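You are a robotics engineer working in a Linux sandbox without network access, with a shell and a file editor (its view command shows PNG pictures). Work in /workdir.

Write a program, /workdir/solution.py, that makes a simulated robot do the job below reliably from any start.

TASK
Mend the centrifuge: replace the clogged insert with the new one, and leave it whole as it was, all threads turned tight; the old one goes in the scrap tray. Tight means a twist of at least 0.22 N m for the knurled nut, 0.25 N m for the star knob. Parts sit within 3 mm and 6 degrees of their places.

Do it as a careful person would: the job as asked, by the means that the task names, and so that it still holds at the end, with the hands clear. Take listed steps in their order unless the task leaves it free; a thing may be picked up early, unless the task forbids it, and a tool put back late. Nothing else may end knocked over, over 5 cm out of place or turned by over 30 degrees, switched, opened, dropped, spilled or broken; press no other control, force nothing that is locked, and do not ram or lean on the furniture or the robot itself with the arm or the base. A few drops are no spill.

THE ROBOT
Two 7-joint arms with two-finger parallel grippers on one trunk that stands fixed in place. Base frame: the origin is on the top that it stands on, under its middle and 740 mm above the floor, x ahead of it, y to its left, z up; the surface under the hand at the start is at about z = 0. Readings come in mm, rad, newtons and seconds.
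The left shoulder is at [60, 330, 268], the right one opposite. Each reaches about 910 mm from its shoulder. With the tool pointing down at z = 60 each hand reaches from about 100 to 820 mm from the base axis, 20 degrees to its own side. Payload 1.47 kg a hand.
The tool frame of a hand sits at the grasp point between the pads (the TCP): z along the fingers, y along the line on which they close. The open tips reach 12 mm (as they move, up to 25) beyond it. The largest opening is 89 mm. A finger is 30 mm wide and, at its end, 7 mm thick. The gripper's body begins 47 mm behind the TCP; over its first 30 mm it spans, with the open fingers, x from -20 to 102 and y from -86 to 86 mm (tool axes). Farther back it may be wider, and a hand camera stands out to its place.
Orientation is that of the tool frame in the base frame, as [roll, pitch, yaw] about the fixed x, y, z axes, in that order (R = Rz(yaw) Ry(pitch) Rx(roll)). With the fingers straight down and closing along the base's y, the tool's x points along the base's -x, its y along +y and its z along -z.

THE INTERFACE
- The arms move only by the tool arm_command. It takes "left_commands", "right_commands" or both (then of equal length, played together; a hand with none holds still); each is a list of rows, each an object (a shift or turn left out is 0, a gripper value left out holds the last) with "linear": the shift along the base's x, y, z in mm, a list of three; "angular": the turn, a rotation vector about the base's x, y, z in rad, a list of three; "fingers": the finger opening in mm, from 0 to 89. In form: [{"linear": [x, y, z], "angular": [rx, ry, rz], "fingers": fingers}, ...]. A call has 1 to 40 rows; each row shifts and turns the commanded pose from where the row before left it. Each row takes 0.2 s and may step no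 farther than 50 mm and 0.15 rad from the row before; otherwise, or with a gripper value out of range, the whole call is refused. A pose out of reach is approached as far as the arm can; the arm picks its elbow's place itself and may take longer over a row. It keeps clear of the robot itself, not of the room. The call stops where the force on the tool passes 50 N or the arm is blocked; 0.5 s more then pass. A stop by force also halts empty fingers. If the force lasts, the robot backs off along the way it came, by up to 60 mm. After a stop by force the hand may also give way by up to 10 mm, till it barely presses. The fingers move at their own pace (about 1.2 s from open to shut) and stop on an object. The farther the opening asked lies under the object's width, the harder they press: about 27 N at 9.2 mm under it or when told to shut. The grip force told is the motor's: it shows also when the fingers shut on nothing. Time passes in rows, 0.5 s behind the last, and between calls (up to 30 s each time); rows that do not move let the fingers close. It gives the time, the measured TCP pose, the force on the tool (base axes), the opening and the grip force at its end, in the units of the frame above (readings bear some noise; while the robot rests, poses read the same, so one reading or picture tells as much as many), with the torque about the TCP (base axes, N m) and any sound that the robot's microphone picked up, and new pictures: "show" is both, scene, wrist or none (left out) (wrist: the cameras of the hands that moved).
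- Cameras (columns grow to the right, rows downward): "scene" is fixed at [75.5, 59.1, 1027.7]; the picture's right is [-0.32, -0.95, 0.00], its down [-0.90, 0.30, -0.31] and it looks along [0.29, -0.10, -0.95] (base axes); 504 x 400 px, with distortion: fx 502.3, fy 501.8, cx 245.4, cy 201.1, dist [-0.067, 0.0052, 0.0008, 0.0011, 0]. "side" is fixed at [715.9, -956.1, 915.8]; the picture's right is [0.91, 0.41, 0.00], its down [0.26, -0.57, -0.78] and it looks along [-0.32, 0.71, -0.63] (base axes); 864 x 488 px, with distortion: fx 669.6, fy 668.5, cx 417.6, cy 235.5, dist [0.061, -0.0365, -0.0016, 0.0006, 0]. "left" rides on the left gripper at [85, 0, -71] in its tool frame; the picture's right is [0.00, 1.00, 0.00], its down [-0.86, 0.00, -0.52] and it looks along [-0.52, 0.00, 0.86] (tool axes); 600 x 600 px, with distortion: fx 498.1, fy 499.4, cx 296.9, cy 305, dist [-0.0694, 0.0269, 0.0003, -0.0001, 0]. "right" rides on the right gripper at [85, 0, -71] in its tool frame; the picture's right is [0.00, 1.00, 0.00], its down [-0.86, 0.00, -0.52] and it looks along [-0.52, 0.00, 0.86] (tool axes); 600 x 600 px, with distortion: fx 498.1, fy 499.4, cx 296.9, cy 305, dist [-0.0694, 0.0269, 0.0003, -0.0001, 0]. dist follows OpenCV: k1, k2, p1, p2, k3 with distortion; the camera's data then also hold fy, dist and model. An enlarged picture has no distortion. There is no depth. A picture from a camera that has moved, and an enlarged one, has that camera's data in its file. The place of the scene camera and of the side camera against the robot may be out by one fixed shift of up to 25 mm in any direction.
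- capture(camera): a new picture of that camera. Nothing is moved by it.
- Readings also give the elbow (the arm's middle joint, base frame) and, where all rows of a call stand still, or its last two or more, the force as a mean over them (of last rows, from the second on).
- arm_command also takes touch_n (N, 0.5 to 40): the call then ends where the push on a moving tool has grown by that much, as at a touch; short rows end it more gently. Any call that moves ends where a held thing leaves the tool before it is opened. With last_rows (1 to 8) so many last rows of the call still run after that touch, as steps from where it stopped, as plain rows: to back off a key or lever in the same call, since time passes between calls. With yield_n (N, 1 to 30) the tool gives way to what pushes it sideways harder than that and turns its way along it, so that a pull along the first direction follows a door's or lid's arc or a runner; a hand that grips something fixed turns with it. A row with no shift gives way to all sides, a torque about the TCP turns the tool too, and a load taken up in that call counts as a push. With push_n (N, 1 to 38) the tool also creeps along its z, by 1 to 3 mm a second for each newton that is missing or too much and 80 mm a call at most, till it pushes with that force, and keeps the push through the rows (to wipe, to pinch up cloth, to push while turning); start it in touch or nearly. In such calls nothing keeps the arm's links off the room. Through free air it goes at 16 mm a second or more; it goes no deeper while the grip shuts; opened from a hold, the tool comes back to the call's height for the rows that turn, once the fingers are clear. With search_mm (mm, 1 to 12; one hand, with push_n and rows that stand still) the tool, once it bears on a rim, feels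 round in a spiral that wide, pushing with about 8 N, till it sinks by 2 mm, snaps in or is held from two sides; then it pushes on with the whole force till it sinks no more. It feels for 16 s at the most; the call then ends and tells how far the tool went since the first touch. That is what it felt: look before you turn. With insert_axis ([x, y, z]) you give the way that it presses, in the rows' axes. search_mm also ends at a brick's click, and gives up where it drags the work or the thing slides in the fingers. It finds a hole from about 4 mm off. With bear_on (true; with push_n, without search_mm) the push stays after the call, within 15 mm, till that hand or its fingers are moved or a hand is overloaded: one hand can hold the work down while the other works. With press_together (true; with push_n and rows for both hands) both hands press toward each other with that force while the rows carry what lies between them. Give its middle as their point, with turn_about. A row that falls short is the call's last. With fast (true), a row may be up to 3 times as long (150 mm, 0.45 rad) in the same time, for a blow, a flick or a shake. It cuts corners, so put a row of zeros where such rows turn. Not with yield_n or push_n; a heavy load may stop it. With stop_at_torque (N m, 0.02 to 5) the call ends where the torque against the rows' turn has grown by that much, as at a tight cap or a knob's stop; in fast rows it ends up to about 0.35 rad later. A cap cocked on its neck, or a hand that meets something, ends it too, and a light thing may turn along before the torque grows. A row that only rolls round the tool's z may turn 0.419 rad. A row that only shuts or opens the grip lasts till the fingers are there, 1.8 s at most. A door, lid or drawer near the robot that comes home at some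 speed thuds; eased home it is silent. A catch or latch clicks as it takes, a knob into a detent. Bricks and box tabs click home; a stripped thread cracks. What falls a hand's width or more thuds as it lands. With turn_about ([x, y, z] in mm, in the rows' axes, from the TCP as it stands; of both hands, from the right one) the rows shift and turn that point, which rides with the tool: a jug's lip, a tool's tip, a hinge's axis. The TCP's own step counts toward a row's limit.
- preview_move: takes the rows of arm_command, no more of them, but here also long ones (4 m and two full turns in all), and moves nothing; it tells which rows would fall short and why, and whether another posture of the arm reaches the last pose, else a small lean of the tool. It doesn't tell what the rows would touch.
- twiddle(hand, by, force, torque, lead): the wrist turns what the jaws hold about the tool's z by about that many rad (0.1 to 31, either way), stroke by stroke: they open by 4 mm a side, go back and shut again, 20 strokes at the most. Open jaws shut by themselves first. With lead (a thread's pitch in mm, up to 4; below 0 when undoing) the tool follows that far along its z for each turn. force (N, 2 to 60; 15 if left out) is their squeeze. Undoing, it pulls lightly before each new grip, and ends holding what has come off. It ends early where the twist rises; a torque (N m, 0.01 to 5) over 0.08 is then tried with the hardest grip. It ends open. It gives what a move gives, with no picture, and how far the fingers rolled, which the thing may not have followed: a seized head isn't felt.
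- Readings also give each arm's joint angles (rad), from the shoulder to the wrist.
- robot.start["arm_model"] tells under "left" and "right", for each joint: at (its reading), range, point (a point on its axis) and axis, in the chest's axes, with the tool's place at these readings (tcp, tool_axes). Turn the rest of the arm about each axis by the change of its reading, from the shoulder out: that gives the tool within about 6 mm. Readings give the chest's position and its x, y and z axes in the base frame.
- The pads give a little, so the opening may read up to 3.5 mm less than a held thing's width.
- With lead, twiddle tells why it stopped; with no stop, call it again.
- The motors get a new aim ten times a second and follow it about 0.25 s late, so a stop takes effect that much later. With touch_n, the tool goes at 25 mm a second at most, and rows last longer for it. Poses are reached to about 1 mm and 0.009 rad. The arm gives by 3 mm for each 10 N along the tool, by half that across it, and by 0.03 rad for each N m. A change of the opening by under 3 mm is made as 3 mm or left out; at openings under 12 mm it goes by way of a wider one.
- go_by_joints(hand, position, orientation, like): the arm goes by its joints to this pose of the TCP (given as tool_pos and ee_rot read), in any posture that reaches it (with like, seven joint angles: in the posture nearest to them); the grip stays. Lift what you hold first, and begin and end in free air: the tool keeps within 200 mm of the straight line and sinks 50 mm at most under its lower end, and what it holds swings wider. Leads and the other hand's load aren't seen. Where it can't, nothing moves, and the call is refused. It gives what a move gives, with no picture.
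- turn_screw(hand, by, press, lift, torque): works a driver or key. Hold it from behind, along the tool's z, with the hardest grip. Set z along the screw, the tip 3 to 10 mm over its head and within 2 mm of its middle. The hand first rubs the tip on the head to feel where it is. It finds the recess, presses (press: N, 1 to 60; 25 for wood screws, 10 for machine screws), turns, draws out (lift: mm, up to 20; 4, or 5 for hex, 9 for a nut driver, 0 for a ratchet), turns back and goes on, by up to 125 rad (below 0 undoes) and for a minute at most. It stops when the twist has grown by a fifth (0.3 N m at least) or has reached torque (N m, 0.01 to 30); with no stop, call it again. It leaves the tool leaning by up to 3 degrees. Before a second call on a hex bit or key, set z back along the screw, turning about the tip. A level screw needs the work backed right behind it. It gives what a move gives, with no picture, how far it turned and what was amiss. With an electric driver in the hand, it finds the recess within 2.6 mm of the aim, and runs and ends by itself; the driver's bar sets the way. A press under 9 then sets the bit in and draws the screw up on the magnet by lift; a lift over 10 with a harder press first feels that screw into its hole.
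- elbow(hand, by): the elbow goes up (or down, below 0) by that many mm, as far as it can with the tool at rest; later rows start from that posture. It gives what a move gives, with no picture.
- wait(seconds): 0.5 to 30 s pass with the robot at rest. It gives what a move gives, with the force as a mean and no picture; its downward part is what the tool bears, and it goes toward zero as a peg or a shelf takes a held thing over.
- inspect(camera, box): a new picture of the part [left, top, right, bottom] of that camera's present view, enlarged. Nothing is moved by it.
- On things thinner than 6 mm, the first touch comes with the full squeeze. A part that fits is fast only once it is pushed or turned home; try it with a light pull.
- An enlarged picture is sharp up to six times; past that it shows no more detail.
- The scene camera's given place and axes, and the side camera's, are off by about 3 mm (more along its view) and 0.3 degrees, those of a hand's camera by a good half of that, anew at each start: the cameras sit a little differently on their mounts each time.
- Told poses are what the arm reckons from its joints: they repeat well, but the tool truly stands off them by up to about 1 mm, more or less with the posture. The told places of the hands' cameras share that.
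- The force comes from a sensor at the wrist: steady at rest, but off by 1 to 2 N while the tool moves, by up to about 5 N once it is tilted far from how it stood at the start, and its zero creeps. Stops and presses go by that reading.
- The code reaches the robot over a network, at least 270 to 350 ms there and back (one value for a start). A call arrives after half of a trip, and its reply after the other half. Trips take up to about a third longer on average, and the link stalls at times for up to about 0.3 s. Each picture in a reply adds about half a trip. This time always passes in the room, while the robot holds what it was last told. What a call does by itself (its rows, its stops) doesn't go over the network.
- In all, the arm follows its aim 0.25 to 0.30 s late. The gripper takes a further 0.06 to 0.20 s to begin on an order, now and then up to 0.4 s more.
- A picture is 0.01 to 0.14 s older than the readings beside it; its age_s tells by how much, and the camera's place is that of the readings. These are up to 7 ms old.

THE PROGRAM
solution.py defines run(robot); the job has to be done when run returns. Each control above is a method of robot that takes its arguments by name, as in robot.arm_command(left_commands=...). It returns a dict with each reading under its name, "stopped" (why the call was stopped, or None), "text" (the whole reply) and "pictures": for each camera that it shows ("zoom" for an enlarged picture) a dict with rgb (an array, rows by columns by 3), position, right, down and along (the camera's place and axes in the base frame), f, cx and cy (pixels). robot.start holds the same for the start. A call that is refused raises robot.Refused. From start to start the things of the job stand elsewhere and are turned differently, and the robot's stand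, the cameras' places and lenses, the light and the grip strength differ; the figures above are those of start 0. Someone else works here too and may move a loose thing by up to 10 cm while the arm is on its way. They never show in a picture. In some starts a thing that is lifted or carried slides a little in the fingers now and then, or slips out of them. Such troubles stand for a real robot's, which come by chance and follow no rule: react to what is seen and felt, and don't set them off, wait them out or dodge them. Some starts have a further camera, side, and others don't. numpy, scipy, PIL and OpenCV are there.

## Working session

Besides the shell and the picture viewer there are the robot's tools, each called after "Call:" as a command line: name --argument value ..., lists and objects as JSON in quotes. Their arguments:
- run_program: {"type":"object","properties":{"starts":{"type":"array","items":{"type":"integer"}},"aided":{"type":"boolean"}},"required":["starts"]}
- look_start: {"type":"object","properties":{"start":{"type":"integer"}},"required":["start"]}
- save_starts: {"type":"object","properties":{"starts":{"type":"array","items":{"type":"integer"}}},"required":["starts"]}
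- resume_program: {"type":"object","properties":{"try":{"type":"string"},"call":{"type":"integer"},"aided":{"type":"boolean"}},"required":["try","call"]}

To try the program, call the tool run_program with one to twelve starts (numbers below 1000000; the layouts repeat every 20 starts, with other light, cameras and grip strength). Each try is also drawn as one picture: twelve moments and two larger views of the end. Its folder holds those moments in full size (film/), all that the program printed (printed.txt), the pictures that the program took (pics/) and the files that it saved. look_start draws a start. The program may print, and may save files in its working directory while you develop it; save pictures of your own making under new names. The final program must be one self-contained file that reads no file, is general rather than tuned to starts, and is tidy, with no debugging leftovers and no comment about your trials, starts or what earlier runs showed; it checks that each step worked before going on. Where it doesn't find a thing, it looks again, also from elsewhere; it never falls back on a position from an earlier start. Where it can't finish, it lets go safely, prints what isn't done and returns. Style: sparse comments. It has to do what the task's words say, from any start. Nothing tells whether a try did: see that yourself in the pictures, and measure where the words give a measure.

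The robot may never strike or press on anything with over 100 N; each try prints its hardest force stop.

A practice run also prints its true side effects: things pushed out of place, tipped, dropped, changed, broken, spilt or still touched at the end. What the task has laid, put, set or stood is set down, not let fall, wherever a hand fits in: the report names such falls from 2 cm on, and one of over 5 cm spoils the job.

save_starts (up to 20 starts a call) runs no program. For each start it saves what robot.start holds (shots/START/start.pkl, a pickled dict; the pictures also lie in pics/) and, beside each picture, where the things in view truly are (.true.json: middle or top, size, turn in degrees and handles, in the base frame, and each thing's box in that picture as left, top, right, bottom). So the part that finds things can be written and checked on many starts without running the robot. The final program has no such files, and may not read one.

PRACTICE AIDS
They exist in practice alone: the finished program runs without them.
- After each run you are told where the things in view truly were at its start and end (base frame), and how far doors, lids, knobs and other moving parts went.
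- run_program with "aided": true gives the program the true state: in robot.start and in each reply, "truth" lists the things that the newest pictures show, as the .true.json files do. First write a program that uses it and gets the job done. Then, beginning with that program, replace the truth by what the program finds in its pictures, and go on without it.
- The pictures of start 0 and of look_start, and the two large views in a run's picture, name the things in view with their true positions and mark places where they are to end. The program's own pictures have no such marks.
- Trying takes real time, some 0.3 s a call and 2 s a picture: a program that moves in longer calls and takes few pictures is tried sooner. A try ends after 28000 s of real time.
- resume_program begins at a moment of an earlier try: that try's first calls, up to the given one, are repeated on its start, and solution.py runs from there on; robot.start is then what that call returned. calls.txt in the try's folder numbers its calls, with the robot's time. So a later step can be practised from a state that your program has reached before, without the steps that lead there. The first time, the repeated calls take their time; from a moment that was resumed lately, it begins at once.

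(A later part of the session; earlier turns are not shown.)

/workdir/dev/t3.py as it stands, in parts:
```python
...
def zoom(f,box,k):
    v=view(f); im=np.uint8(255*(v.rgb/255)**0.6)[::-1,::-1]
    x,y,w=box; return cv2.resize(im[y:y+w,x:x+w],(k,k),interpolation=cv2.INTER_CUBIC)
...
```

```bash
cd /workdir; cat src/z_debug.py src/z_exp.py; cat dev/vt.py dev/stats.py dev/t9.py; ls; ls runs 2>/dev/null | tail -20
```

```text
# ================= DEBUG
import traceback, time as _time, pickle as _pickle, sys as _sys
_LOG = open("log.txt", "w")
_S = {"t": 0, "n": 0, "truth": {}, "views": []}
def _r(a, k=1): return np.round(np.array(a, float), k).tolist()
def log(*a):
    _LOG.write("%.0f #%d " % (_S["t"], _S["n"]) + " ".join(str(x) for x in a) + "\n"); _LOG.flush()
class _Robot:
    def __init__(s, r): s.r = r; s.start = r.start; s.Refused = r.Refused
    def __getattr__(s, k):
        f = getattr(s.r, k)
        def call(**kw):
            try: out = f(**kw)
            except s.r.Refused as e:
                log("REFUSED", k, str(e)[:200]); raise
            _S["n"] += 1; _S["t"] = out.get("t", _S["t"]); who = "<".join(_sys._getframe(i).f_code.co_name for i in (2, 3, 4))
            if k == "arm_command":
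                side = "left" if "left_commands" in kw else "right"
                extra = [l for l in out["text"].split("\n") if not l.startswith(("left", "right", "chest", "t:", "stopped"))]
                log(" ", side[0], who, len(kw[side + "_commands"]), out[side + "_tool_pos"], "q7 %.0f" % np.degrees(out[side + "_joint angles"][6]), "F", out[side + "_contact_force"], "Tz", out[side + "_ft_torque"][2],
                    "w", out[side + "_opening"], out[side + "_gripper_force"], (out["stopped"] or "")[:90], extra or "")
            elif k == "preview_move" and "every row is in reach" not in out["text"]: log("  preview", out["text"][:260].replace("\n", " "))
            elif k == "capture":
                _S["cap"] = _S["n"]
                _S["truth"] = {t["name"]: t for t in out.get("truth", []) if "centre" in t}
            return out
        return call
def _fmt(x):
    if isinstance(x, Part): return x.name
    if isinstance(x, Pose): return "P(%s y%.0f l%.0f s%.2f)" % (_r(x.foot, 2), x.yaw, x.lean, x.support)
    if isinstance(x, Hand): return x.side
    if isinstance(x, (float, np.floating)): return "%.1f" % x
    if isinstance(x, np.ndarray) and x.size < 5: return str(_r(x))
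    if isinstance(x, (bool, int, str, type(None), np.bool_)): return str(x)
    if isinstance(x, Lathe) or x is TRAY: return next(k for k, v in globals().items() if v is x)
    return "."
def _wrap(owner, name, enter=True):
    f = getattr(owner, name) if owner else globals()[name]
    static = owner and isinstance(owner.__dict__[name], staticmethod)
    def g(*a, **k):
        args = [_fmt(x) for x in a]
        if enter: log(">", name, *[x for x in args if x != "."])
        try: out = f(*a, **k)
        except (Mishap, Failure) as e:
            log("!", name, e); raise
        if out is not None or not enter: log("<", name, *([] if enter else [x for x in args if x != "."]), "=", _fmt(out))
        return out
    if owner: setattr(owner, name, staticmethod(g) if static else g)
    else: globals()[name] = g
for _n in "survey plan pick_up set_down take_off put_on unscrew start_thread screw_down park scrap shift install recover search stand fetch give_up right_up".split():
    if hasattr(Job, _n): _wrap(Job, _n)
for _n in "travel find_knob find_tray find_upright find_on_spindle is_threaded tighten".split():
    if hasattr(Job, _n): _wrap(Job, _n, False)
_wrap(None, "calibrate", False)
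_look = Hand.look
def _look2(self):
    v = _look(self); v.number = _S["cap"]
    _S["views"].append(dict(n=v.number, side=self.side, tcp=v.tcp, tool=v.tool, opening=v.opening, told=v.told, mount=self.mount.copy(), truth=_S["truth"], fits=[]))
    return v
Hand.look = _look2
_match = match
def match(views, shape, pose, reach, *a, **k):
    out = _match(views, shape, pose, reach, *a, **k)
    who = _sys._getframe(1).f_code.co_name
    if who.startswith("sight"):
        log("  ", who, _fmt(shape), _fmt(out), "d", _r(out.foot - pose.foot, 2))
        names = {KNOB: "knob", COVER: "outer", COLLAR: "collar", NUT: "nut", BOWL: "rotor", CONE: "cone", INSERT: "insert"}
        mid = out.place(shape.height / 2 * UP)
        ts = [(np.linalg.norm(np.array(t["centre"]) - mid), n, t) for n, t in _S["truth"].items() if names.get(shape, "?") in n]
        if ts:
            _, n, t = min(ts, key=lambda x: x[0]); log("      truth", n, "err", _r(mid - np.array(t["centre"])))
        _S["views"][-1]["fits"].append((_sys._getframe(2).f_code.co_name, who, _fmt(shape), pose.foot, pose.axes, out.foot, out.axes, out.support))
    return out
_run = run
def run(robot):
    _init = Job.__init__
    def init(self, r): _init(self, r); _S["job"] = self
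    Job.__init__ = init
    try: _run(_Robot(robot))
    except Exception:
        log(traceback.format_exc()); print(traceback.format_exc()[-700:])
    j = _S["job"]
    log("mount", _r(j.hand.mount, 2), "axis", j.table.axis)
    _pickle.dump(dict(views=_S["views"], fixed=j.table.fixed.astype(np.int16), mount=j.hand.mount, axis=j.table.axis), open("dump.pkl", "wb"))
    print("t", _S["t"])
def _probe(self, part, wreck=False):
    hand, r = self.hand, self.hand.robot
    def yaw():
        hand.look(); return _S["truth"].get(part.name, {}).get("yaw")
    def note(*tag):
        log("PROBE", part.name[-4:], *tag, "wrist %.1f" % hand.wrist, "Tz", hand.twist, "w", hand.opening, (hand.reading["stopped"] or "")[:12], [l for l in hand.reading["text"].split("\n") if "heard" in l] or "", "yaw", yaw())
    def final(deg, pace):
        n = int(deg / pace)
        row = {"angular": [0, 0, -np.radians(pace)]}
        hand.send([row] * n + [dict(row, fingers=grasp.opening)] + [row] * 2 + [{}] * 2)
        hand.azimuth -= pace * (n + 3); hand.aim = spin(-pace * (n + 3)) @ hand.aim
    def loosen():
        y = yaw()
        hand.release(grasp.opening)
        base = hand.azimuth - hand.wrist + 20
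        hand.roll((nearest(y, base, 60) if part.shape is KNOB else base) - hand.azimuth)
        hand.close_on(part, part.pose); hand.roll(nearest(-60 - y, 0)); hand.rest()
    grasp, foot = part.grasp, part.pose.foot
    self.over_spindle(part, foot, SPINDLE_TIP + 35 - part.seat - grasp.height)
    hand.grasp = grasp
    tcp = grasp.tcp(foot, hand.azimuth)
    hand.settle(at(tcp, hand.position[2])); hand.feel(tcp[2], 6); hand.settle(tcp)
    for T in (0.15, 0.25, 0.35, 0.5) if part.shape is KNOB else (0.15, 0.22, 0.28, 0.35):
        loosen(); w0 = hand.wrist
        hand.roll(-79, pace=2, stop_at_torque=T); note("T", T, "turned %.1f" % (hand.wrist - w0))
    if part.shape is NUT:
        for pace in (2, 4, 10, 20):
            loosen(); hand.load = None; final(76 if pace == 2 else 100, pace); note("slip pace", pace)
    elif wreck:
        for deg in (42, 48, 54, 60, 70, 85, 110):
            loosen(); hand.roll(-deg, pace=3); note("turned", deg)
            if hand.reading.get("stopped"): break
    hand.release(grasp.opening)
    part.pose = upright(foot, yaw())
    hand.go(at(hand.position, 240), 30)
def _exp(self):
    self.stow(self.helper); self.survey(); self.plan()
    if self.table.axis[1] < 75:
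        return _probe(self, self.stack[0], True)
    for p in self.stack[:3]: self.persist(self.park, p)
    _probe(self, self.stack[3])
Job.run=_exp
import sys,json,glob,numpy as np,cv2
sys.path.insert(0,'/workdir/src')
from clean import *
from PIL import Image
# camera axes in tool frame
def view(f,opening=89,mount=None):
    if not f.startswith('/'): f='/workdir/runs/'+f
    d=json.load(open(f[:-4]+'.json')); d['rgb']=np.array(Image.open(f).convert('RGB'))
    A=np.array([d['right'],d['down'],d['along']])
    c,s=0.8565,0.5162
    B=np.array([[0,1,0],[-c,0,-s],[-s,0,c]])
    tool=A.T@B; u,_,v=np.linalg.svd(tool); tool=u@v
    tcp=np.array(d['position'])-tool@np.array([85,0,-71.])
    v=View(d,tcp,tool,opening,np.zeros(3) if mount is None else mount); v.name=f.replace('/workdir/runs/','').replace('/pics','')
    return v
def draw(v,items,size=420,crop=True,pad=25,mask=False):
    im=np.uint8(255*(v.rgb/255)**0.7)
    if mask: im[v.covered]=im[v.covered]*0.6+np.array([80,0,0])
    px=[v.project(v.edges_of(s,p,5)[0]) for s,p in items]
    if crop and px:
        a=np.clip(np.vstack(px),0,600); c=(a.min(0)+a.max(0))/2; h=(a.max(0)-a.min(0)).max()/2+pad
    else: c=np.array([300,300.]); h=300
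    k=size/2/h; M=np.array([[-k,0,size/2+k*c[0]],[0,-k,size/2+k*c[1]]])
    out=cv2.warpAffine(im,M,(size,size),flags=cv2.INTER_CUBIC)
    for a in px:
        for q in a@M[:,:2].T+M[:,2]: cv2.circle(out,tuple(np.int32(q*16)),14,(0,255,0),-1,cv2.LINE_AA,4)
    cv2.putText(out,v.name[-26:],(2,12),0,0.4,(255,255,0))
    return out
def sheet(ims,n,f='/workdir/pics/a.png'):
    ims=list(ims)
    while len(ims)%n: ims.append(np.zeros_like(ims[0]))
    Image.fromarray(np.vstack([np.hstack(ims[i:i+n]) for i in range(0,len(ims),n)])).save(f)
import pickle,os
def runviews(run):
    """views of a debug run, keyed by log number"""
    d=pickle.load(open(f'/workdir/runs/{run}/dump.pkl','rb'))
    files=[f for f in sorted(glob.glob(f'/workdir/runs/{run}/pics/*.png'),key=lambda f:int(os.path.basename(f).split('_')[0])) if not os.path.basename(f).startswith('000')]
    out={}
    k=0
    for r in d['views']:
        while k<len(files):
            j=json.load(open(files[k][:-4]+'.json')); k+=1
            if np.abs(np.array(j['position'])-r['told']).max()<0.06: break
        else: break
        r['file']=files[k-1]; r['json']=j; out[r['n']]=r
    return d,out
def load(r,mount=None):
    j=dict(r['json']); j['rgb']=np.array(Image.open(r['file']).convert('RGB'))
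    v=View(j,r['tcp'],r['tool'],r['opening'],r['mount'] if mount is None else mount); v.name=r['file'].replace('/workdir/runs/','').replace('/pics','')[:-10]+'#%d'%r['n']; v.rec=r
    return v
import sys,re,glob,collections,numpy as np,pickle
S=collections.defaultdict(list)
names={'KNOB':'knob','COVER':'outer','COLLAR':'collar','NUT':'nut','BOWL':'rotor cover','CONE':'cone','INSERT':'insert'}
H={'KNOB':22,'COVER':141,'COLLAR':12.2,'NUT':13,'BOWL':84,'CONE':22,'INSERT':54}
for f in sorted(sum([glob.glob(f'/workdir/runs/{a}_start*/dump.pkl') for a in sys.argv[1:]],[])):
    d=pickle.load(open(f,'rb'))
    for v in d['views']:
        for caller,who,shape,f0,a0,f1,a1,s in v['fits']:
            if shape not in H: continue
            mid=f1+a1[:,2]*H[shape]/2
            ts=[np.array(t['centre']) for n,t in v['truth'].items() if names[shape] in n]
            e=min([mid-t for t in ts],key=np.linalg.norm) if ts else np.full(3,np.nan)
            S[shape,caller,who].append((s,*e,*(f1-f0)))
for k in sorted(S):
    a=np.array(S[k]); ok=a[:,0]>0.3
    print('%-7s%-9s%-11s n%3d  s min %.2f p10 %.2f med %.2f | exy max %.1f  ez %.1f..%.1f | dxy max %.1f dz %.1f..%.1f'%(*k,len(a),a[:,0].min(),np.percentile(a[:,0],10),np.median(a[:,0]),np.nanmax(np.r_[0,np.hypot(a[ok,1],a[ok,2])]),np.nanmin(np.r_[a[ok,3],99]),np.nanmax(np.r_[a[ok,3],-99]),np.hypot(a[ok,4],a[ok,5]).max(),a[ok,6].min(),a[ok,6].max()))
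from t2 import *
import time,pickle
class Fake:
    Refused=Exception
ims=[]
for s,c in list(CEN.items()):
    vs=getviews(s); r=Fake(); r.start=pickle.load(open('/workdir/shots/%d/start.pkl'%s,'rb')); j=Job(r); t=time.time()
    knobs=[j.find_knob(v) for v in vs[:3]]; knob=max(knobs,key=lambda p:p.support)
    j.table.tray=j.find_tray(vs[:3]); j.new.pose=j.find_upright(vs[:3],j.new); j.set_axis(knob); j.table.chart(vs[:3])
    print(s,['%.2f'%k.support for k in knobs],knob.foot.round(),j.table.tray.foot.round(),'%.0f %.2f'%(j.table.tray.yaw,j.table.tray.support),j.new.pose.foot.round(),'%.2f'%j.new.pose.support,'%.1fs'%(time.time()-t),end=' ')
    k=calibrate(vs[3:6],knob); j.set_axis(k); t=time.time(); j.plan(); print('%.2f'%k.support,len(j.needed),end=' ')
    for p in j.stack:
        rel=j.table.relief([p]); sp=j.table.free_spots(p,[(j.hand,p.grasp)],j.needed[:-2] if p is j.stack[-1] else j.needed,rel); p.pose=upright(sp[0]); print(len(sp),end=' ')
    print('%.1fs'%(time.time()-t))
    h=j.table.relief().heights; im=cv2.applyColorMap(np.uint8(np.clip(h,0,300)**0.5*14.5),cv2.COLORMAP_BONE)
    for k,n in enumerate(j.needed):
        i,jj=Relief.cells(n[n[:,2]<160]); im[i,jj]=[(255,0,0),(0,255,0),(0,128,255),(255,255,0)][k//2%4]
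    ims.append(cv2.resize(im[30:200,40:320][::-1,::-1],None,fx=2,fy=2,interpolation=0))
sheet(ims,3)
dev
pics
runs
shots
solution.py
src
start0
t0.py
011_start8
011_start9
012_start0
012_start12
012_start3
012_start4
013_start0
013_start1
013_start10
013_start2
013_start3
013_start4
013_start5
013_start6
014_start1
014_start3
015_start0
015_start1
015_start2
015_start3
```

View /workdir/start0/pics/000_side.png

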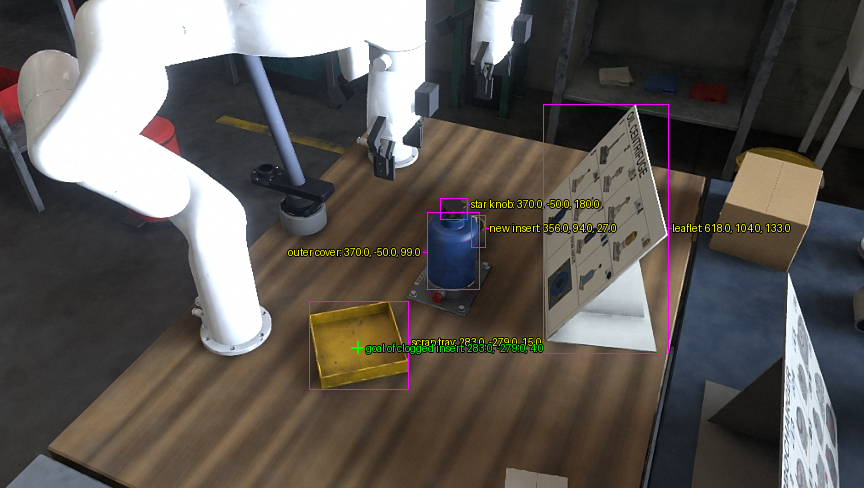

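```bash
cd /workdir; ls runs/013_start4; ls dev; ls shots | head -30; cat runs/013_start4/printed.txt; grep -v "^[0-9]* #[0-9]*   [rl] " runs/013_start4/log.txt | tail -60 | cut -c1-170
```

```text
calls.txt
dump.pkl
film
film.png
log.txt
pics
printed.txt
solution.py
build.sh
cam.py
lib.py
mk.sh
mont.py
prof.py
stats.py
t1.py
t10.py
t2.py
t3.py
t4.py
t5.py
t6.py
t7.py
t8.py
t9.py
vt.py
0
1
10
11
12
13
14
15
16
17
18
19
2
3
4
5
6
7
8
9
the rotor cover slipped out of the fingers; looking again
the knurled nut slipped out of the fingers; looking again
there is no way to the knurled nut; looking again
there is no way to the knurled nut; looking again
there is no way to the knurled nut; looking again
there is no way to the knurled nut; looking again
there is no way to the knurled nut; looking again
there is no way to the knurled nut; looking again
there is no way to the knurled nut; looking again
Stopped: the knurled nut could not be handled. Not done: fit the knurled nut, fit the thrust collar, fit the outer cover, fit the star knob
t 784.5
740 #357 < find_upright knurled nut 0.6 = P([376.71, 51.8, 0.0] y0 l0 s0.99)
743 #359 < travel right -31.0 = -129.7
745 #361 < find_tray = P([195.02, -169.37, 0.0] y32 l0 s0.72)
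745 #361 > install knurled nut
745 #361 > fetch knurled nut
745 #361 > pick_up right knurled nut
745 #361 < travel right 0.0 41.0 60 = None
745 #361 < pick_up = False
745 #361 > shift knurled nut
745 #361 ! shift there is no way to the knurled nut
745 #361 ! fetch there is no way to the knurled nut
745 #361 ! install there is no way to the knurled nut
745 #361 > recover knurled nut
747 #362 > search knurled nut
749 #364 < travel right -31.0 = -129.7
750 #366 < find_upright knurled nut 0.6 = P([376.84, 51.51, 0.0] y0 l0 s0.99)
753 #368 < travel right -31.0 = -129.7
754 #370 < find_tray = P([196.0, -171.12, 0.0] y32 l0 s0.70)
754 #370 > install knurled nut
754 #370 > fetch knurled nut
754 #370 > pick_up right knurled nut
754 #370 < travel right 0.0 41.0 60 = None
754 #370 < pick_up = False
754 #370 > shift knurled nut
754 #370 ! shift there is no way to the knurled nut
754 #370 ! fetch there is no way to the knurled nut
754 #370 ! install there is no way to the knurled nut
754 #370 > recover knurled nut
757 #371 > search knurled nut
759 #373 < travel right -31.0 = -129.7
761 #375 < find_upright knurled nut 0.6 = P([376.88, 51.51, 0.0] y0 l0 s0.99)
764 #377 < travel right -31.0 = -129.7
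765 #379 < find_tray = P([196.09, -170.86, 0.0] y32 l0 s0.70)
765 #379 > install knurled nut
765 #379 > fetch knurled nut
765 #379 > pick_up right knurled nut
765 #379 < travel right 0.0 41.0 60 = None
765 #379 < pick_up = False
765 #379 > shift knurled nut
765 #379 ! shift there is no way to the knurled nut
765 #379 ! fetch there is no way to the knurled nut
765 #379 ! install there is no way to the knurled nut
765 #379 > recover knurled nut
768 #380 > search knurled nut
770 #382 < travel right -31.0 = -129.7
771 #384 < find_upright knurled nut 0.6 = P([376.72, 51.64, 0.0] y0 l0 s0.99)
774 #386 < travel right -31.0 = -129.7
776 #388 < find_tray = P([195.64, -170.28, 0.0] y32 l0 s0.72)
776 #388 > install knurled nut
776 #388 > fetch knurled nut
776 #388 > pick_up right knurled nut
776 #388 < travel right 0.0 41.0 60 = None
776 #388 < pick_up = False
776 #388 > shift knurled nut
776 #388 ! shift there is no way to the knurled nut
776 #388 ! fetch there is no way to the knurled nut
776 #388 ! install there is no way to the knurled nut
776 #388 > give_up
784 #391 < travel right 0.0 = -204.9
784 #391 mount [-2.18, 1.28, 3.29] axis [370.65380359 150.83401847   0.        ]
```

```bash
cd /workdir; ls -la pics | head -40; ls runs | head -50 | tr '\n' ' '; cat shots/0/pics/*side*.true.json 2>/dev/null | head -c 2500
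```

```text
total 16800
drwxr-xr-x 2 agent agent    4096 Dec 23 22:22 .
drwxr-xr-x 8 agent agent    4096 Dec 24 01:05 ..
-rw-r--r-- 1 agent agent 1735227 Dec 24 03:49 a.png
-rw-r--r-- 1 agent agent 4249723 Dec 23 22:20 all_left.png
-rw-r--r-- 1 agent agent 4063812 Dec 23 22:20 all_right.png
-rw-r--r-- 1 agent agent 5620153 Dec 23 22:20 all_scene.png
-rw-r--r-- 1 agent agent 1515289 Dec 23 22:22 b.png
002_start0 003_start0 004_start0 005_start0 006_start0 007_start0 008_start0 009_start0 010_start0 011_start1 011_start12 011_start13 011_start15 011_start17 011_start2 011_start3 011_start7 011_start8 011_start9 012_start0 012_start12 012_start3 012_start4 013_start0 013_start1 013_start10 013_start2 013_start3 013_start4 013_start5 013_start6 014_start1 014_start3 015_start0 015_start1 015_start2 015_start3 {"time_s": 0.0, "things": [{"name": "new insert", "centre": [356.0, 94.0, 27.0], "size": [64.0, 64.0, 54.0], "yaw": 122.0, "tilt": 0, "foot_top_z": [0.0, 54.0], "box": [471, 215, 485, 247]}, {"name": "outer cover", "centre": [370.0, -50.0, 99.0], "size": [96.0, 96.0, 141.0], "yaw": -90.0, "tilt": 0, "foot_top_z": [28.0, 169.0], "box": [427, 212, 479, 289]}, {"name": "star knob", "centre": [370.0, -50.0, 180.0], "size": [49.0, 43.0, 22.0], "yaw": -90.0, "tilt": 0, "foot_top_z": [169.0, 191.0], "box": [440, 198, 467, 219]}, {"name": "scrap tray", "top": [283.0, -279.0, 4.0], "size": [142.0, 142.0], "yaw": -51.0}, {"name": "leaflet", "centre": [618.0, 104.0, 133.0], "size": [420.0, 193.0, 265.0], "yaw": -73.0, "tilt": 0, "foot_top_z": [0.0, 265.0], "box": [543, 104, 668, 353]}, {"name": "scrap tray", "centre": [283.0, -279.0, 15.0], "size": [150.0, 150.0, 30.0], "yaw": -51.0, "tilt": 0, "foot_top_z": [0.0, 30.0], "box": [309, 301, 408, 389]}]}
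```

```bash
cd /workdir; ls runs/002_start0/pics | head -20; ls runs/003_start0/pics | head; grep -n -i "inspect" runs/00[2-4]_start0/calls.txt | head
```

```text
000_left.json
000_left.png
000_right.json
000_right.png
000_scene.json
000_scene.png
000_side.json
000_side.png
002_left.json
002_left.png
003_zoom.json
003_zoom.png
004_zoom.json
004_zoom.png
006_zoom.json
006_zoom.png
007_zoom.json
007_zoom.png
008_left.json
008_left.png
000_left.json
000_left.png
000_right.json
000_right.png
000_scene.json
000_scene.png
000_side.json
000_side.png
004_right.json
004_right.png
runs/002_start0/calls.txt:3:3 4.5 s inspect
runs/002_start0/calls.txt:4:4 5.0 s inspect
runs/002_start0/calls.txt:5:5 5.5 s inspect
runs/002_start0/calls.txt:6:6 6.0 s inspect
runs/002_start0/calls.txt:8:8 9.3 s inspect
runs/002_start0/calls.txt:9:9 9.8 s inspect
runs/002_start0/calls.txt:10:10 10.3 s inspect
runs/002_start0/calls.txt:11:11 10.8 s inspect
```

```bash
cd /workdir; python3 -c "
from PIL import Image
import glob
fs=sorted(glob.glob('runs/002_start0/pics/*zoom.png'))
print([(f[-12:],Image.open(f).size) for f in fs])
ims=[Image.open(f).convert('RGB') for f in fs[:4]]
ims=[i.resize((600,int(600*i.size[1]/i.size[0]))) for i in ims]
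W=Image.new('RGB',(1200,1200))
for k,i in enumerate(ims): W.paste(i,(600*(k%2),600*(k//2)))
W.save('pics/a.png')"
```

```text
[('003_zoom.png', (600, 600)), ('004_zoom.png', (600, 600)), ('006_zoom.png', (600, 600)), ('007_zoom.png', (600, 600)), ('009_zoom.png', (600, 600)), ('010_zoom.png', (600, 600)), ('011_zoom.png', (600, 600)), ('013_zoom.png', (600, 600))]
```

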